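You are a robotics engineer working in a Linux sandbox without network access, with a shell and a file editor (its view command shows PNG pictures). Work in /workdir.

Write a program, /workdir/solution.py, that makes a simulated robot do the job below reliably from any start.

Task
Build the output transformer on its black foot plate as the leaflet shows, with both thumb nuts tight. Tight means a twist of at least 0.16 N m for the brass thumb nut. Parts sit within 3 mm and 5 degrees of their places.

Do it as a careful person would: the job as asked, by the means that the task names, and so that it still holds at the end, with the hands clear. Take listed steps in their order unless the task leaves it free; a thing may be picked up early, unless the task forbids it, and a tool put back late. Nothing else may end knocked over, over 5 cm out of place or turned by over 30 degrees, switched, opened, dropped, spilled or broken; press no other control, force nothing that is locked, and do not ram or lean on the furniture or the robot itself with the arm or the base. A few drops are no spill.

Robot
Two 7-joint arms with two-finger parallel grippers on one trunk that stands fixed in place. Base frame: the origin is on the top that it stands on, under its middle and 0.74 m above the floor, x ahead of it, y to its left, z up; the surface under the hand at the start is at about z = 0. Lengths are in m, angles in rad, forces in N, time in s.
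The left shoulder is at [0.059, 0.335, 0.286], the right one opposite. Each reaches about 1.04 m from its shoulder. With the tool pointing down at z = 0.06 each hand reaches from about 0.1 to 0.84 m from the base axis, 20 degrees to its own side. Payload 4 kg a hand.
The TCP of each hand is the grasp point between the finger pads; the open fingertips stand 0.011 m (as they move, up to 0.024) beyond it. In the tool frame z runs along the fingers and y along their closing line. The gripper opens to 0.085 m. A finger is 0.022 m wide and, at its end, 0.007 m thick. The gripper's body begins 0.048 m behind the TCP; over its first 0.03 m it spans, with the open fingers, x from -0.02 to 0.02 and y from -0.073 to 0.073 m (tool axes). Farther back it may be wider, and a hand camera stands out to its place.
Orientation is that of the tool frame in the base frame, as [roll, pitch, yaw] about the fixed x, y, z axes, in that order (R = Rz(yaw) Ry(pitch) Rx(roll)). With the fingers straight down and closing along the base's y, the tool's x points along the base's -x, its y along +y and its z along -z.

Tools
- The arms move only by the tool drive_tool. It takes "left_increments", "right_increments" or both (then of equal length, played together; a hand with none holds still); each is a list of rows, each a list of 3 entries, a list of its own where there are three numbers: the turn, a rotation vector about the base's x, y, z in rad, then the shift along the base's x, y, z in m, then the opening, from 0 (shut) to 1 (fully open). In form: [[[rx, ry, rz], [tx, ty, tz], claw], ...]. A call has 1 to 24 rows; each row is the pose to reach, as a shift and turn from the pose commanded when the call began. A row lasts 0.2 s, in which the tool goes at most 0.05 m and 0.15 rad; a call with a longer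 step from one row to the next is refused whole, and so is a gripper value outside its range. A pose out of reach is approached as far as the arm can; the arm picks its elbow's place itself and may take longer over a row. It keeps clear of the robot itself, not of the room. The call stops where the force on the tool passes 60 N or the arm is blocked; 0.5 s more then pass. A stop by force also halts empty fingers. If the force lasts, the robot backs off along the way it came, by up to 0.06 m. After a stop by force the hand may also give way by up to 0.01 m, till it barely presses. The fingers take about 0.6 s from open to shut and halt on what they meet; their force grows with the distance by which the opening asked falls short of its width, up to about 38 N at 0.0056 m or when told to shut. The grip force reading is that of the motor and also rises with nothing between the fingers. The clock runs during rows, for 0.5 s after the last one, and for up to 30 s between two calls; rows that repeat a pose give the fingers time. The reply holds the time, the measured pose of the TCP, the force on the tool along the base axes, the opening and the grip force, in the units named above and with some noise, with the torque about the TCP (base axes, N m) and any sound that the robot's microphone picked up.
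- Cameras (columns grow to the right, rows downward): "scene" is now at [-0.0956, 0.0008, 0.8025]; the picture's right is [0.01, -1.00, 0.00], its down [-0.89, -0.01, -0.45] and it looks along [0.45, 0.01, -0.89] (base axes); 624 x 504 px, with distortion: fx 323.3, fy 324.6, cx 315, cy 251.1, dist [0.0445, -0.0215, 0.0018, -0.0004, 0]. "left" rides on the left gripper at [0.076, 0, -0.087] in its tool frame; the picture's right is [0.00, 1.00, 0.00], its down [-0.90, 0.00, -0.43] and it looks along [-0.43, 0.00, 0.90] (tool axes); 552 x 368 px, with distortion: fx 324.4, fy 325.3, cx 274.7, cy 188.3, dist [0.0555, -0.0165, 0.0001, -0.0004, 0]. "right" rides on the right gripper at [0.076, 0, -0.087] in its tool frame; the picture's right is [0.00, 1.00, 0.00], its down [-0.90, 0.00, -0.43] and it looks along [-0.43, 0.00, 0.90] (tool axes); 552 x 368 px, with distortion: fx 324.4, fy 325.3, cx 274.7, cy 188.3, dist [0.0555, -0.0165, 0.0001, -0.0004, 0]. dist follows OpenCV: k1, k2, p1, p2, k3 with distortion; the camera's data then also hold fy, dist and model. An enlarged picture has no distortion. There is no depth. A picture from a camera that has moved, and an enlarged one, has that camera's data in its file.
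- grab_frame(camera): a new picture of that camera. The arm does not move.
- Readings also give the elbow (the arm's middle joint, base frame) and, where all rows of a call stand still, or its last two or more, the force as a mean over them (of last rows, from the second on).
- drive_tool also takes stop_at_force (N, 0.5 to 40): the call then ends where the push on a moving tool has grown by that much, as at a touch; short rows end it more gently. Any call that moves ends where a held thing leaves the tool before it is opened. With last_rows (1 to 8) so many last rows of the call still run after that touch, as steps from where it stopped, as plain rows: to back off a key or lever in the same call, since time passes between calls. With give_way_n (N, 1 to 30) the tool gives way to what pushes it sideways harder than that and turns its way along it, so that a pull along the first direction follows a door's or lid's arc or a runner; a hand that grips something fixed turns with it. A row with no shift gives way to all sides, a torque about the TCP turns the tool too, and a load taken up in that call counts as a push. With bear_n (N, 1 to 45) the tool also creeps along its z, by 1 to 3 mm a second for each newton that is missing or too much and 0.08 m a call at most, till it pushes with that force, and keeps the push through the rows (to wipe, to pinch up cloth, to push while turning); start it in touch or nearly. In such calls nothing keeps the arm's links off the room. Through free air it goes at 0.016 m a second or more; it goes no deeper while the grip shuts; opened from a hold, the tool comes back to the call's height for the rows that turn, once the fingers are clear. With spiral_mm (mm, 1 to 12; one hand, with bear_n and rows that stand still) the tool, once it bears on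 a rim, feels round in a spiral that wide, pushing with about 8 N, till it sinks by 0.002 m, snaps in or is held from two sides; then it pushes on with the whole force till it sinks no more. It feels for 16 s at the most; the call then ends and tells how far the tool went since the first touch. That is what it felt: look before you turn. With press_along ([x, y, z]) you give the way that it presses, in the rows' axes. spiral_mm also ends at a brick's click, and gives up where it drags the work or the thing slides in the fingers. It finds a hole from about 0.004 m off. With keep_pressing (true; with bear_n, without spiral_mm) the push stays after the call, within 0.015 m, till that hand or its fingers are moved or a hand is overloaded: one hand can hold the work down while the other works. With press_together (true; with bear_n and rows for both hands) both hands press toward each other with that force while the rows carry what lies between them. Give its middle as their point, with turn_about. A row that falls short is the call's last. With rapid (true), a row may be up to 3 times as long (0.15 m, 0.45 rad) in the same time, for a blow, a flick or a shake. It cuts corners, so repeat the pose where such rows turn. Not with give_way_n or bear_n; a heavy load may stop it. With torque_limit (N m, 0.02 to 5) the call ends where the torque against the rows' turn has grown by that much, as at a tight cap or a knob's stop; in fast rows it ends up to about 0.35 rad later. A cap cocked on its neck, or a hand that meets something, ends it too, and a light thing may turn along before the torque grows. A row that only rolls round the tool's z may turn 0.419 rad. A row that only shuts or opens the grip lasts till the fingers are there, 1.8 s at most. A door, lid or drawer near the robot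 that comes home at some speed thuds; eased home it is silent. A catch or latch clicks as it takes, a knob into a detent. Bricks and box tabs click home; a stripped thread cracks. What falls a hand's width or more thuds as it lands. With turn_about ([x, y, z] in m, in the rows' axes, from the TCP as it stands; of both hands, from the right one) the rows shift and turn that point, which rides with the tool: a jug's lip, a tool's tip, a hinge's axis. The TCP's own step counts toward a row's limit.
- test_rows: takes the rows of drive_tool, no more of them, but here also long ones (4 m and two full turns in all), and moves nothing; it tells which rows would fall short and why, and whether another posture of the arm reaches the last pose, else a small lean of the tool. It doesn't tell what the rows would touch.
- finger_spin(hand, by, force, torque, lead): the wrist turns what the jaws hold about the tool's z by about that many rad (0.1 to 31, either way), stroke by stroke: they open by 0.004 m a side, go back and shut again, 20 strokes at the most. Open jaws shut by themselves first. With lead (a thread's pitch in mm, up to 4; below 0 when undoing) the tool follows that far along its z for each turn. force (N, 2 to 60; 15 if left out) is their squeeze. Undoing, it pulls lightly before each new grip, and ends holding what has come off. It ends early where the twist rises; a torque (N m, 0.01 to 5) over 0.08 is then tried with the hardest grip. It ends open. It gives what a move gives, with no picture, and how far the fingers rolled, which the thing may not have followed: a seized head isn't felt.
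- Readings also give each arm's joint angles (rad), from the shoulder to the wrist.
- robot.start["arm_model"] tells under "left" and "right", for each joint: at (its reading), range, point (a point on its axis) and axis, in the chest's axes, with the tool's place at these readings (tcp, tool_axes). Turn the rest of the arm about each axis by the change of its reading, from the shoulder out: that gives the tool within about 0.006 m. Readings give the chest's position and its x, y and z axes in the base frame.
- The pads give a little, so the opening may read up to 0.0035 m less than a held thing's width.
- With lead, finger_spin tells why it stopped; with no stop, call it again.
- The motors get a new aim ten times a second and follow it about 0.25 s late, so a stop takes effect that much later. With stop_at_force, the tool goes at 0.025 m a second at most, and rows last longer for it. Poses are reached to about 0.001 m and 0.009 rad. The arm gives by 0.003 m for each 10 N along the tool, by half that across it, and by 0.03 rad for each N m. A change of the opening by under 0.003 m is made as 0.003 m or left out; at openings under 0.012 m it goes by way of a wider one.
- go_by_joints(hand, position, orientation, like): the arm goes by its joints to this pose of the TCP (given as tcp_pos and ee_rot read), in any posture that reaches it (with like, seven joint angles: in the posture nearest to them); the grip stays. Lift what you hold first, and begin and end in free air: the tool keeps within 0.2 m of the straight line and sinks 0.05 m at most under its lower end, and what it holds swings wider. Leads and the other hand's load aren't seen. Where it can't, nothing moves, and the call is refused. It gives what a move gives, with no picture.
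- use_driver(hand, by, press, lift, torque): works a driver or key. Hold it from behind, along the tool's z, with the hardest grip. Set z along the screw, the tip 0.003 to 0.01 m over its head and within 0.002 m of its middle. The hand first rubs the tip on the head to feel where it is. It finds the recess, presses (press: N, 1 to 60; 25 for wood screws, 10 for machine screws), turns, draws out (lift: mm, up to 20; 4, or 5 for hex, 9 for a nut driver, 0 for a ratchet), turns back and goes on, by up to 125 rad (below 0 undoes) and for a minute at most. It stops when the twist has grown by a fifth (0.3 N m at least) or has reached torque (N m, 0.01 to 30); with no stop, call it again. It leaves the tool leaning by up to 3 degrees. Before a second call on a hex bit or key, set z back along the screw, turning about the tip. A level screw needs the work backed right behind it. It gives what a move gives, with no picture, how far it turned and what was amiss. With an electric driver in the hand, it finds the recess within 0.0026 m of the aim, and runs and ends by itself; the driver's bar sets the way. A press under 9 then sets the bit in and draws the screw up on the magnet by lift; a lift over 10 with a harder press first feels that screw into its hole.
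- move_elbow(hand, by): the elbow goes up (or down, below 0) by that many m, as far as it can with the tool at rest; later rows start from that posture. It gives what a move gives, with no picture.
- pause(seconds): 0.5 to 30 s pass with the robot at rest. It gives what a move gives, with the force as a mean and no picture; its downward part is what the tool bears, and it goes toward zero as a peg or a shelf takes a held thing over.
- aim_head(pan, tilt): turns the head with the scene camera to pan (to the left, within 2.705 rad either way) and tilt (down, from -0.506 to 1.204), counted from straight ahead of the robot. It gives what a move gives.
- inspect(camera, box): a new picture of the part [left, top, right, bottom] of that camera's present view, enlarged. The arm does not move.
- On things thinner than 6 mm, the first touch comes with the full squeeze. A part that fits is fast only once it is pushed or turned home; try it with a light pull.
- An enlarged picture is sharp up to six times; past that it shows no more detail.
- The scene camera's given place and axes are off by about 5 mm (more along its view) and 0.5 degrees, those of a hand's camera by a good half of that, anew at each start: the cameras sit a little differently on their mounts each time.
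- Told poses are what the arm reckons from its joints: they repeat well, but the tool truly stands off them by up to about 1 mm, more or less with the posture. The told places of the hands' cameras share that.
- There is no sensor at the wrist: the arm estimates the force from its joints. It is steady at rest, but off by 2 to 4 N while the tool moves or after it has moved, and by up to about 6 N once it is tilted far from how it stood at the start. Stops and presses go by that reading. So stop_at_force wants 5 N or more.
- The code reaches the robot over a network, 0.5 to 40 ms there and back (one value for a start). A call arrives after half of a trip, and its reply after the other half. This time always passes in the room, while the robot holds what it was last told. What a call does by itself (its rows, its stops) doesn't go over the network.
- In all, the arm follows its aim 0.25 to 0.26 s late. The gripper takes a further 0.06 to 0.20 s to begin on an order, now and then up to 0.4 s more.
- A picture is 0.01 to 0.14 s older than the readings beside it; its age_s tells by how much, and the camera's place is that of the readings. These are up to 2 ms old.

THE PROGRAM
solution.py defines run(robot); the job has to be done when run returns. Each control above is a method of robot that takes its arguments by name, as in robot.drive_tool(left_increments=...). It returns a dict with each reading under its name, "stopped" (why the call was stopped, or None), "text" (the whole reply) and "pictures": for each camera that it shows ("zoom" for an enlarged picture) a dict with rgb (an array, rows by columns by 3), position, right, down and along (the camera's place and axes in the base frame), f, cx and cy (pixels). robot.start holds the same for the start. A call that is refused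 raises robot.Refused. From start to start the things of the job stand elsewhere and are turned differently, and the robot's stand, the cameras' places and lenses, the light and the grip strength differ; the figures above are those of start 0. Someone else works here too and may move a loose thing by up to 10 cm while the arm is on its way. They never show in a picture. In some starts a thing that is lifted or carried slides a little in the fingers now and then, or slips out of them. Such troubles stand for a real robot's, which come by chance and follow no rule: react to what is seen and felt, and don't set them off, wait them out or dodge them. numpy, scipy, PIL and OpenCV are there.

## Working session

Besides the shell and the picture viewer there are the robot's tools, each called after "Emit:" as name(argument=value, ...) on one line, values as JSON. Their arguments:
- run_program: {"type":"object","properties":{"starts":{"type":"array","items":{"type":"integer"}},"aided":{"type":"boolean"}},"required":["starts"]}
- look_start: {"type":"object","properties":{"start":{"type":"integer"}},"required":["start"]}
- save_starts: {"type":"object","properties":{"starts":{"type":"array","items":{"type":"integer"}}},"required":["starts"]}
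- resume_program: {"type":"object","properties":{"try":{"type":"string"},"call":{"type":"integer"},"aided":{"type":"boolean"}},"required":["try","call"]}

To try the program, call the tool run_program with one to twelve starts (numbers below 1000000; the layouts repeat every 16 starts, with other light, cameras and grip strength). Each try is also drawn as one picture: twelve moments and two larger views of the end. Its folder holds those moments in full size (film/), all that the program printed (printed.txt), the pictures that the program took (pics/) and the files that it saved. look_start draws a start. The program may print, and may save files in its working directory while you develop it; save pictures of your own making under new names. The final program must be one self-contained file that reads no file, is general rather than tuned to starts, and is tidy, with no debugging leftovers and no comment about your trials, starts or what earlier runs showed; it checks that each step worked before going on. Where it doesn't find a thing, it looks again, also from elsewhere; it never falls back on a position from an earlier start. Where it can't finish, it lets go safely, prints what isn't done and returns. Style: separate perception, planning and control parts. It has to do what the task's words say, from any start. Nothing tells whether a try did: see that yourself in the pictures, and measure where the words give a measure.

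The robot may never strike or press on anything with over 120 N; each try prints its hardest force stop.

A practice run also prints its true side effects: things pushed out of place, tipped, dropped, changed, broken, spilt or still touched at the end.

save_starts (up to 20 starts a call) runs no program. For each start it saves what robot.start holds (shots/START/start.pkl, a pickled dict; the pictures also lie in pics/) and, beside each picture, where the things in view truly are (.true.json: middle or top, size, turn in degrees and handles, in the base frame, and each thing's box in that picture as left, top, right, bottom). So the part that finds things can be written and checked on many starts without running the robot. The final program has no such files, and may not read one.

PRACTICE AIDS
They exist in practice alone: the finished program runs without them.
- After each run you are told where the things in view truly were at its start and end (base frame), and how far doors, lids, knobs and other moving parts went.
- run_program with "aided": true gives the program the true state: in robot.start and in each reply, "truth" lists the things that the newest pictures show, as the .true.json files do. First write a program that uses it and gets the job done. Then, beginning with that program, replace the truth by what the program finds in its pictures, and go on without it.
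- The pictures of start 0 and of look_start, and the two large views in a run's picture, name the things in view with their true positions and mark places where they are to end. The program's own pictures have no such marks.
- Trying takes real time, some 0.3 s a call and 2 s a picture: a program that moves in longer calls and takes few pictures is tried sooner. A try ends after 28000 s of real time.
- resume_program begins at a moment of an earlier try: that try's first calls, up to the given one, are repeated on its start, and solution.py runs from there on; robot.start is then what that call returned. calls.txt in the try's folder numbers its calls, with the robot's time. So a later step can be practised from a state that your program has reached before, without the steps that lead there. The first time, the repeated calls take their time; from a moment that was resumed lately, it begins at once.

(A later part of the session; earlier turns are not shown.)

```bash
cd /workdir; ls runs | tail -20; wc -l src/*.py
```

```text
031_start0
031_start3
031_start5
031_start6
032_start17
032_start18
032_start24
032_start25
032_start27
032_start28
032_start29
032_start31
033_start16
033_start19
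033_start20
033_start21
033_start22
033_start23
033_start26
033_start30
   257 src/10_geometry.py
   177 src/20_models.py
   325 src/30_vision.py
   232 src/35_world.py
   109 src/37_survey.py
    70 src/40_kinematics.py
   367 src/45_planner.py
   134 src/50_arm.py
   249 src/55_pilot.py
   459 src/60_builder.py
  2379 total
```

```bash
cd /workdir; cat src/60_builder.py
```

```text
# ======================================================================================
# Control: handling one part
# ======================================================================================

TOUCH = 7  # N
SHALLOW_BITE = 3.8 * MM  # with less than this, the fingertips are set down on the surface before they close


@contextlib.contextmanager
def shunning(part, grip):
    """After a setback the part is looked at anew, and another grip is preferred."""
    try:
        yield
    except Setback:
        part.doubtful = True
        part.failed_grips.append(grip)
        raise


class Handler:
    """Takes parts up, keeps track of how they sit in the hand, and puts them down."""

    def __init__(self, pilot, scout):
        self.pilot, self.scout, self.planner, self.world = pilot, scout, pilot.planner, pilot.world

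    def take(self, part, seat):
        """Close in on a part, looking at it on the way, and lift it; returns the arm that holds it."""
        views, arm, misses = [], None, 0
        for _ in range(8):
            grip = None if part.doubtful else self.planner.choose_grip(part, seat)
            if grip is None:
                if not self.scout.pin_down(part):
                    raise Setback(f"the {part.kind.name} isn't where it was seen")
                grip, views = self.planner.choose_grip(part, seat), []
            if grip is None:
                self.drag(part, seat)
                continue
            views, arm, planned = views if grip.arm is arm else [], grip.arm, part.T
            near = bool(views)
            with shunning(part, grip):
                self.get_ready(grip, near, misses)
                views = self.scout.sight(arm, part, views[:2], may_be_hidden=near)
                tool = part.T @ inverse(planned) @ grip.tool
                if (near and len(views) > 1 and norm(difference(part.T, planned) * [1, 1, 1, 0.04, 0.04, 0.04]) < 4 * MM
                        and self.planner.hand_clear(tool, grip.opening, part, extra=-0.5 * MM)
                        and self.planner.hand_clear(shifted(tool, EZ * 0.4 * MM), grip.width, part, extra=-0.5 * MM)):
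                    self.grasp(arm, part, tool, grip)
                    return arm
            misses += not views
            if misses == 2:
                self.scout.forget(part)
                raise Setback(f"the {part.kind.name} isn't where it was seen")
        part.doubtful = True
        raise Setback(f"the {part.kind.name} can't be pinned down")

    def drag(self, part, seat):
        """Press the shut fingers on a part that can't be gripped, and draw it to where it can."""
        drag = self.planner.choose_drag(part, seat)
        if drag is None:
            raise Setback(f"there is no way to grip the {part.kind.name}")
        arm, shift = drag.arm, (drag.goal[:3, 3] - part.T[:3, 3]) * [1, 1, 0]
        self.pilot.travel(arm, aloft(drag.tool, 0))
        arm.set_jaws(0)
        part.doubtful = True
        arm.move(shifted(drag.tool, EZ * 0.015), 0.08)
        if arm.glide(shifted(drag.tool, EZ * -0.012), 0.012, stop_at_force=TOUCH):
            arm.drive([np.r_[shift * share, 0, 0, 0] for share in np.linspace(0, 1, MOST_ROWS)],
                      bear_n=TOUCH + 3, press_along=[0, 0, -1])
            part.T = drag.goal
        arm.glide(shifted(arm.tool, EZ * 0.02), 0.05)
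        self.pilot.rise(arm)

    def get_ready(self, grip, near, misses):
        """Bring the hand to where it looks at a part: just behind the grip, or else higher up and to one side."""
        arm, ready = grip.arm, backed_off(grip.tool, READY)
        if near:
            if not self.planner.hand_clear(ready, arm.opening):
                arm.set_jaws(grip.opening)
            self.pilot.approach(arm, ready)
        else:
            self.pilot.travel(arm, self.planner.aside(arm, aloft(ready, FULL_OPENING), math.pi * misses))
            arm.set_jaws(FULL_OPENING)

    def grasp(self, arm, part, tool, grip):
        kind, ready = part.kind, arm.tool
        arm.claw = grip.opening / FULL_OPENING
        arm.move(backed_off(tool, 0.03), 0.08)
        if arm.glide(tool, 0.025, stop_at_force=TOUCH + 2) and norm(difference(tool, arm.tool)[:3]) > 2 * MM:
            arm.glide(ready)
            raise Setback(f"the fingers met something over the {kind.name}")
        if not kind.turned and bite(part, tool, grip.width) < SHALLOW_BITE:
            arm.set_jaws(grip.width + 4 * MM)
            arm.glide(backed_off(tool, -5 * MM), 0.005, stop_at_force=TOUCH)
        arm.set_jaws(0)
        if not -4 * MM < arm.opening - grip.width < 2 * MM:
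            arm.set_jaws(max(grip.opening, arm.opening + RELEASE))
            arm.glide(ready)
            raise Setback(f"the jaws didn't close on the {kind.name}")
        self.world.loose.remove(part)
        self.world.last_seen[kind] = part.T[:3, 3]
        part.T = inverse(arm.tool) @ part.T
        part.T[1, 3] = 0
        arm.load, arm.load_width, part.failed_grips = part, grip.width, []
        arm.move(shifted(arm.tool, EZ * 0.02), 0.05)
        self.pilot.rise(arm)
        self.check_load(arm)

    def check_load(self, arm):
        """Measure how the held part sits in the hand."""
        part = arm.load
        if arm.lost_load:
            raise Setback(f"the {part.kind.name} has slipped out")
        view = arm.look(apply(arm.tool @ part.T, part.shape.corners), 0.008, self.world.blockers())
        fit = find_in_hand(part.kind, part.T, [view.relative_to(arm.tool)])
        if fit.quality < 0.45:
            raise Setback(f"the {part.kind.name} isn't seen in the hand")
        part.T = part.kind.nearest(fit.T, part.T)
        self.world.last_seen[part.kind] = arm.tool[:3, 3]

    def let_go(self, arm):
        part, arm.load = arm.load, None
        part.T = arm.tool @ part.T
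        arm.set_jaws(arm.load_width + RELEASE)
        arm.move(shifted(arm.tool, EZ * 0.02), 0.05)
        self.pilot.rise(arm)

    def lay_down(self, arm, seat):
        """Put the held part on a free spot, as near to upright as the grip allows."""
        part = arm.load
        placing = self.planner.way_station(arm, seat)
        if placing is None:
            raise Setback(f"there is no place to lay the {part.kind.name} down")
        self.pilot.approach(arm, shifted(placing.T, EZ * 0.04) @ inverse(part.T))
        low = shifted(placing.T, EZ * (placing.drop - 0.5 * MM)) @ inverse(part.T)
        if not arm.glide(shifted(low, EZ * 0.008), 0.025, stop_at_force=TOUCH):
            arm.glide(low, 0.01, stop_at_force=TOUCH)
        self.world.loose.append(part)
        self.let_go(arm)
        part.T = placing.T


# ======================================================================================
# Control: building the transformer
# ======================================================================================

ROUNDS = 12       # the most for one step
HOVER = 2.5 * MM  # over the guide's top, where the aim is checked for the last time
STAGE = 2.5 * MM  # the way down between two checks of the aim

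PIN_UNDER_NUT = 8 * MM  # from the tops of the terminal pins to that of a seated nut
NUT_PLAY = 0.6 * MM  # left under each nut until both are down; one nut alone would tip the clamp
FIRST_TURNS = 3
STROKE = 2.7  # rad in one go; longer turns bring the wrist to its limit, and then the elbow swings far out
RUNNING_SQUEEZE, HARDEST_SQUEEZE = 20, 60
RUNNING_TORQUE = 0.25
TIGHT_TORQUE = 0.45  # N m as the arm estimates it, which may be up to 0.2 more than the true twist
LEAST_SLIP = 0.28    # N m: where the fingers slip on a nut at less, that proves nothing
LOST_LEAD = 0.8 * MM  # a nut that sinks this much less than the fingers' turns would make it has withstood them


class Fastening:
    """A thumb nut on its stud, and the hand that turns it. Its gap over the seat is felt with the shut fingers."""

    def __init__(self, pilot, arm, step, seat):
        self.pilot, self.arm, self.step, self.nut = pilot, arm, step, arm.load
        self.foot = pilot.world.foot
        self.seat_on_foot = inverse(self.foot.T) @ seat
        self.rotation = swing(arm.tool[:3, 2], -EZ) @ arm.tool[:3, :3]
        self.seated_top, self.gap, self.tight = None, None, False

    @property
    def seat(self):
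        return self.foot.T @ self.seat_on_foot

    def over(self, point, height, opening):
        """The tool's pose with the fingertips at that height over a point."""
        return pose([*point[:2], height + fingertip(opening)], self.rotation)

    def touch_down(self, point, start, lowest):
        """The height at which the shut fingers meet something over a point."""
        arm, above = self.arm, self.over(point, start, 0)
        self.pilot.approach(arm, above)
        if arm.claw:
            arm.set_jaws(0)
        arm.glide(self.over(point, lowest, 0), 0.006, stop_at_force=TOUCH)
        height = arm.tool[2, 3] - fingertip(0)
        arm.move(shifted(arm.tool, EZ * 0.008), 0.05)
        return height

    def measure(self):
        """Feel how far the nut stands over its seat; the pins of the terminal board give the measure."""
        top = self.seat[2, 3] + NUT.shape.high[2]
        felt = self.touch_down(self.seat[:3, 3], top + 0.006 + (0.008 if self.gap is None else self.gap), top - 0.004)
        if self.seated_top is None:
            pin = apply(self.foot.T, EX * math.copysign(PINS_X[1] * MM, self.step.seat[0, 3]))
            self.seated_top = self.touch_down(pin, felt + 0.008, top - PIN_UNDER_NUT - 0.005) + PIN_UNDER_NUT
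        self.gap = felt - self.seated_top
        self.nut.T = shifted(self.seat, EZ * self.gap)
        print("   gap", round(self.gap * 1000, 2), round((self.seated_top - top) * 1000, 2))

    def spin(self, turns, squeeze, torque):
        """Turn the nut that is between the fingers; returns why that stopped early, if it did, and the turns made."""
        arm, strokes, rolled = self.arm, math.ceil(2 * math.pi * turns / STROKE), 0.0
        arm.load, arm.claw = None, (NUT.size[1] + 2 * RELEASE) / FULL_OPENING
        for stroke in range(strokes):
            if stroke:
                arm.move(pose(arm.tool[:3, 3], self.rotation))
            reply = self.pilot.link.call("finger_spin", hand=arm.side, by=2 * math.pi * turns / strokes, force=squeeze,
                                         torque=torque, lead=PITCH / MM)
            rolled += reply["fingers rolled"]
            if reply["stopped"]:
                break
        self.follow_drift()
        arm.move(shifted(arm.tool, EZ * 0.018), 0.05)
        print("   spun", round(turns, 1), reply["stopped"], rolled)
        self.measure()
        return reply["stopped"] or "", rolled / (2 * math.pi)

    def follow_drift(self):
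        """The fingers centre on the nut, so they show whether the work has slid on the bench."""
        drift = (self.arm.tool - self.seat)[:3, 3] * [1, 1, 0]
        if norm(drift) > 2.5 * MM:
            for thing in self.pilot.world.built:
                thing.T = shifted(thing.T, drift)

    def turn(self, turns, squeeze, torque):
        """Put the fingers round the nut and turn it."""
        arm, width = self.arm, NUT.size[1]
        tool = self.over(self.seat[:3, 3], self.seated_top + self.gap - NUT.shape.high[2] - SPIN_DEPTHS[0], width)
        self.pilot.approach(arm, shifted(tool, EZ * 0.014))
        arm.set_jaws(width + 2 * RELEASE)
        if arm.glide(tool, 0.02, stop_at_force=TOUCH + 2):
            raise Setback("the fingers met something over the thumb nut")
        return self.spin(turns, squeeze, torque)

    def tighten(self):
        """Turn the nut till it withstands the torque or the hardest grip; returns how far it still sank."""
        before = self.gap
        stopped, turns = self.turn(2, HARDEST_SQUEEZE, TIGHT_TORQUE)
        slip = re.search(r"about ([\d.]+) N m", stopped)
        self.tight = ("torque asked" in stopped or (slip is not None and float(slip[1]) > LEAST_SLIP)
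                      or turns * PITCH - (before - self.gap) > LOST_LEAD)
        return before - self.gap


class Builder:
    """Goes through the steps of the leaflet, going on from what is seen and felt after each setback."""

    def __init__(self, pilot, scout):
        self.pilot, self.scout, self.planner, self.world = pilot, scout, pilot.planner, pilot.world
        self.handler = Handler(pilot, scout)
        self.done, self.fastenings = set(), []
        self.tries, self.finished = 0, False

    def holder(self):
        return next((arm for arm in self.pilot.arms if arm.load), None)

    def build(self):
        rounds = collections.Counter()
        while not self.finished:
            step = next((step for step in STEPS if step not in self.done), None)
            rounds[step] += 1
            if rounds[step] > ROUNDS:
                raise Setback("too many attempts have failed")
            try:
                self.advance(step) if step else self.fasten()
            except Setback as setback:
                print(f"Setback: {setback}")
                self.recover()

    def recover(self):
        """Draw the hands up, and give a part up as lost if it is no longer between the fingers."""
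        for arm in self.pilot.arms:
            if arm.lost_load:
                arm.load = None
            if not arm.parked:
                arm.glide(aloft(arm.tool, arm.opening, arm.load), 0.05)

    def advance(self, step):
        """Take a step's part, unless it is held already, and build it in or lay it down for a better grip."""
        arm = self.holder()
        reference, seat = self.reference(step)
        seat = reference.T @ seat
        if arm is None:
            part = self.scout.find(step.kind, seat[:3, 3])
            if step.kind is not NUT and step.admits(seat, part.T):
                self.world.loose.remove(part)
                return self.count_as_built(step, part)
            self.tries = 0
            arm = self.handler.take(part, seat)
        self.tries += 1
        if self.tries > 3 or not self.build_in(arm, step, feel=self.tries > 1):
            self.handler.lay_down(arm, seat)

    def count_as_built(self, step, part):
        part.margin = 0.0
        self.world.built.append(part)
        self.done.add(step)

    def reference(self, step):
        """The thing by which a step's part is aimed, and the part's seat relative to it."""
        if step.kind in (WASHER, RED_COIL, YELLOW_COIL):
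            return self.world.built[1], inverse(STEPS[0].seat) @ step.seat
        return self.world.foot, step.seat

    def build_in(self, arm, step, feel):
        """Aim the held part at its place, put it there and check it; False if the grip doesn't allow that."""
        part = arm.load
        reference, seat = self.reference(step)
        joints = arm.chain.rolled(arm.joints, -STROKE / 2) if part.kind is NUT else arm.joints
        placing = next(self.planner.placings(arm, joints, part, part.T, arm.load_width, [reference.T @ seat], part.kind.lean), None)
        if placing is None or not self.can_spin(part):
            return False
        seat = inverse(reference.T) @ placing.T
        high = aloft(placing.T @ inverse(part.T), arm.opening, part)
        views = self.pilot.look_from_both_sides(arm, high, step.landmarks, 0.012, reference)
        fit = find_known(reference.shape, reference.T, views)
        if fit.quality < 0.4:
            raise Setback(f"the place for the {part.kind.name} isn't seen")
        seat = fit.T @ seat
        self.aim(arm, shifted(seat, EZ * (step.travel + HOVER)))
        if not self.can_spin(part):
            return False
        if step.kind is NUT:
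            self.start_nut(arm, step, seat)
        else:
            self.slide_home(arm, step, shifted(seat, EZ * (placing.drop or -1.0 * MM)), feel)
            self.handler.let_go(arm)
            self.check_seat(arm, step, part, seat)
        self.count_as_built(step, part)
        return True

    @staticmethod
    def can_spin(part):
        """A held nut has to lie on the tool's axis, about which it will be turned, and near the fingertips."""
        return part.kind is not NUT or (abs(part.T[0, 3]) < 1.5 * MM and part.T[2, 2] < -math.cos(0.07)
                                        and fingertip(NUT.size[1]) - part.T[2, 3] < SPIN_DEPTHS[0] + 2.5 * MM)

    def aim(self, arm, entry):
        """Bring the held part to a pose in stages, measuring each time how it sits in the hand."""
        part, holds = arm.load, []
        self.handler.check_load(arm)
        arm.move(aloft(entry @ inverse(part.T), arm.opening, part))
        arm.move(shifted(entry, EZ * 3 * STAGE) @ inverse(part.T))
        for k, gain in ((2, 1.0), (1, 0.8), (0, 0.6)):
            self.handler.check_load(arm)
            holds = [T for T in holds if norm(difference(T, part.T)[:3]) < 0.7 * MM] + [part.T]
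            part.T = nudged(part.T, np.mean([difference(T, part.T) for T in holds], axis=0))
            gain = gain if len(holds) > 1 else 1.0
            step_down = difference(shifted(entry, EZ * k * STAGE) @ inverse(part.T), arm.tool)
            if arm.drive([step_down * [gain, gain, 1, gain, gain, gain]]):
                raise Setback(f"the {part.kind.name} was stopped over its place")
            print("   aim error", difference(shifted(entry, EZ * k * STAGE), arm.tool @ part.T) * 1000)

    def slide_home(self, arm, step, home, feel):
        """Lower the aimed part, slowly on to its guide; feel round for the way in if asked to."""
        part = arm.load
        home = home @ inverse(part.T)
        entered = shifted(home, EZ * max(0.0, arm.tool[2, 3] - home[2, 3] - HOVER - 0.006))
        arm.glide(entered, 0.008, stop_at_force=TOUCH)
        if feel and step.travel and arm.tool[2, 3] > entered[2, 3] + 2 * MM and not arm.lost_load:
            arm.drive([np.zeros(6)] * 2, bear_n=TOUCH, spiral_mm=2, press_along=[0, 0, -1])
            if norm(arm.tool[:2, 3] - home[:2, 3]) > 3 * MM:
                raise Setback(f"the {part.kind.name} has slid off its guide")
            home[:2, 3] = arm.tool[:2, 3]
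        if home[2, 3] + 0.5 * MM < arm.tool[2, 3] < entered[2, 3] + 2 * MM:
            arm.glide(home, 0.02, stop_at_force=TOUCH + 5 * feel)
        if arm.lost_load or arm.tool[2, 3] > home[2, 3] + 3.6 * MM:
            raise Setback(f"the {part.kind.name} doesn't go home")

    def check_seat(self, arm, step, part, seat):
        """See that a part lies where it should; if it is seen elsewhere, it counts as loose again."""
        arm.set_jaws(FULL_OPENING)
        part.T = seat
        views = self.pilot.look_from_both_sides(arm, arm.tool, step.landmarks, 0.012, part)
        fit = find_known(part.shape, seat, views)
        print("   seated", part.kind.name, round(fit.quality, 2), difference(fit.T, part.T) * 1000)
        if merit(part.kind, fit, views[0]) < SURE or not step.travel:
            other = find_near_seat(part.kind, seat, views)
            fit = other if other is not None and other.quality > fit.quality + 0.08 else fit
        if fit.quality < 0.3:
            raise Setback(f"the {part.kind.name} isn't seen in its place")
        if not step.admits(seat, fit.T):
            part.T = fit.T
            self.world.loose.append(part)
            raise Setback(f"the {part.kind.name} doesn't sit right")
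        if step.kind is CORE:
            part.T = fit.T

    def start_nut(self, arm, step, seat):
        """Set the aimed nut on its stud and give it its first turns."""
        arm.glide(shifted(seat, EZ * 0.003) @ inverse(arm.load.T), 0.005, stop_at_force=5)
        if arm.lost_load:
            raise Setback("the thumb nut has slipped out")
        fastening = Fastening(self.pilot, arm, step, seat)
        print("   touch", (arm.tool @ arm.load.T - seat)[:3, 3] * 1000)
        fastening.spin(FIRST_TURNS, RUNNING_SQUEEZE, RUNNING_TORQUE)
        if fastening.gap < -2.5 * MM:
            raise Setback("the thumb nut hasn't stayed on its stud")
        self.fastenings.append(fastening)

    def check_nut(self, fastening):
        if fastening.gap < -2.5 * MM:
            self.fastenings.remove(fastening)
            self.world.built.remove(fastening.nut)
            self.done.remove(fastening.step)
            raise Setback("a thumb nut has come off its stud")

    def fasten(self):
        """Run both nuts down, then tighten them by turns until neither gives any more."""
        for fastening in self.fastenings[::-1]:
            for _ in range(5):
                if fastening.gap < NUT_PLAY + 0.6 * MM:
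                    break
                fastening.turn(min(FIRST_TURNS, (fastening.gap - NUT_PLAY) / PITCH), RUNNING_SQUEEZE, RUNNING_TORQUE)
                self.check_nut(fastening)
            else:
                raise Setback("a thumb nut doesn't run down")
        for fastening in itertools.islice(itertools.cycle(self.fastenings), 8):
            both_were_tight = all(each.tight for each in self.fastenings)
            if fastening.tighten() < PITCH / 2 and fastening.tight and both_were_tight:
                break
        else:
            raise Setback("the thumb nuts don't get tight")
        if any(abs(fastening.gap) > 2.5 * MM for fastening in self.fastenings):
            raise Setback("a thumb nut is tight but not down")
        self.finished = True

    def stand_down(self):
        """Put down whatever is still held and draw both arms back."""
        self.recover()
        arm = self.holder()
        if arm is not None:
            self.handler.lay_down(arm, self.world.foot.T)
        self.pilot.park_both()

    def undone(self):
        names = [step.kind.name for step in STEPS if step not in self.done]
        return (f"not built in: {', '.join(names)}; " if names else "") + "the thumb nuts aren't known to be tight"


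def run(robot):
    pilot = Pilot(robot)
    scout = Scout(pilot)
    builder = Builder(pilot, scout)
    try:
        pilot.unfold()
        scout.find_bench()
        scout.find_all()
        builder.build()
        print("The transformer is built and both thumb nuts are tight.")
    except Setback as setback:
        print(f"Not finished, as {setback}: {builder.undone()}.")
    try:
        builder.stand_down()
    except Setback as setback:
        print(f"The hands couldn't be drawn clear: {setback}.")
```

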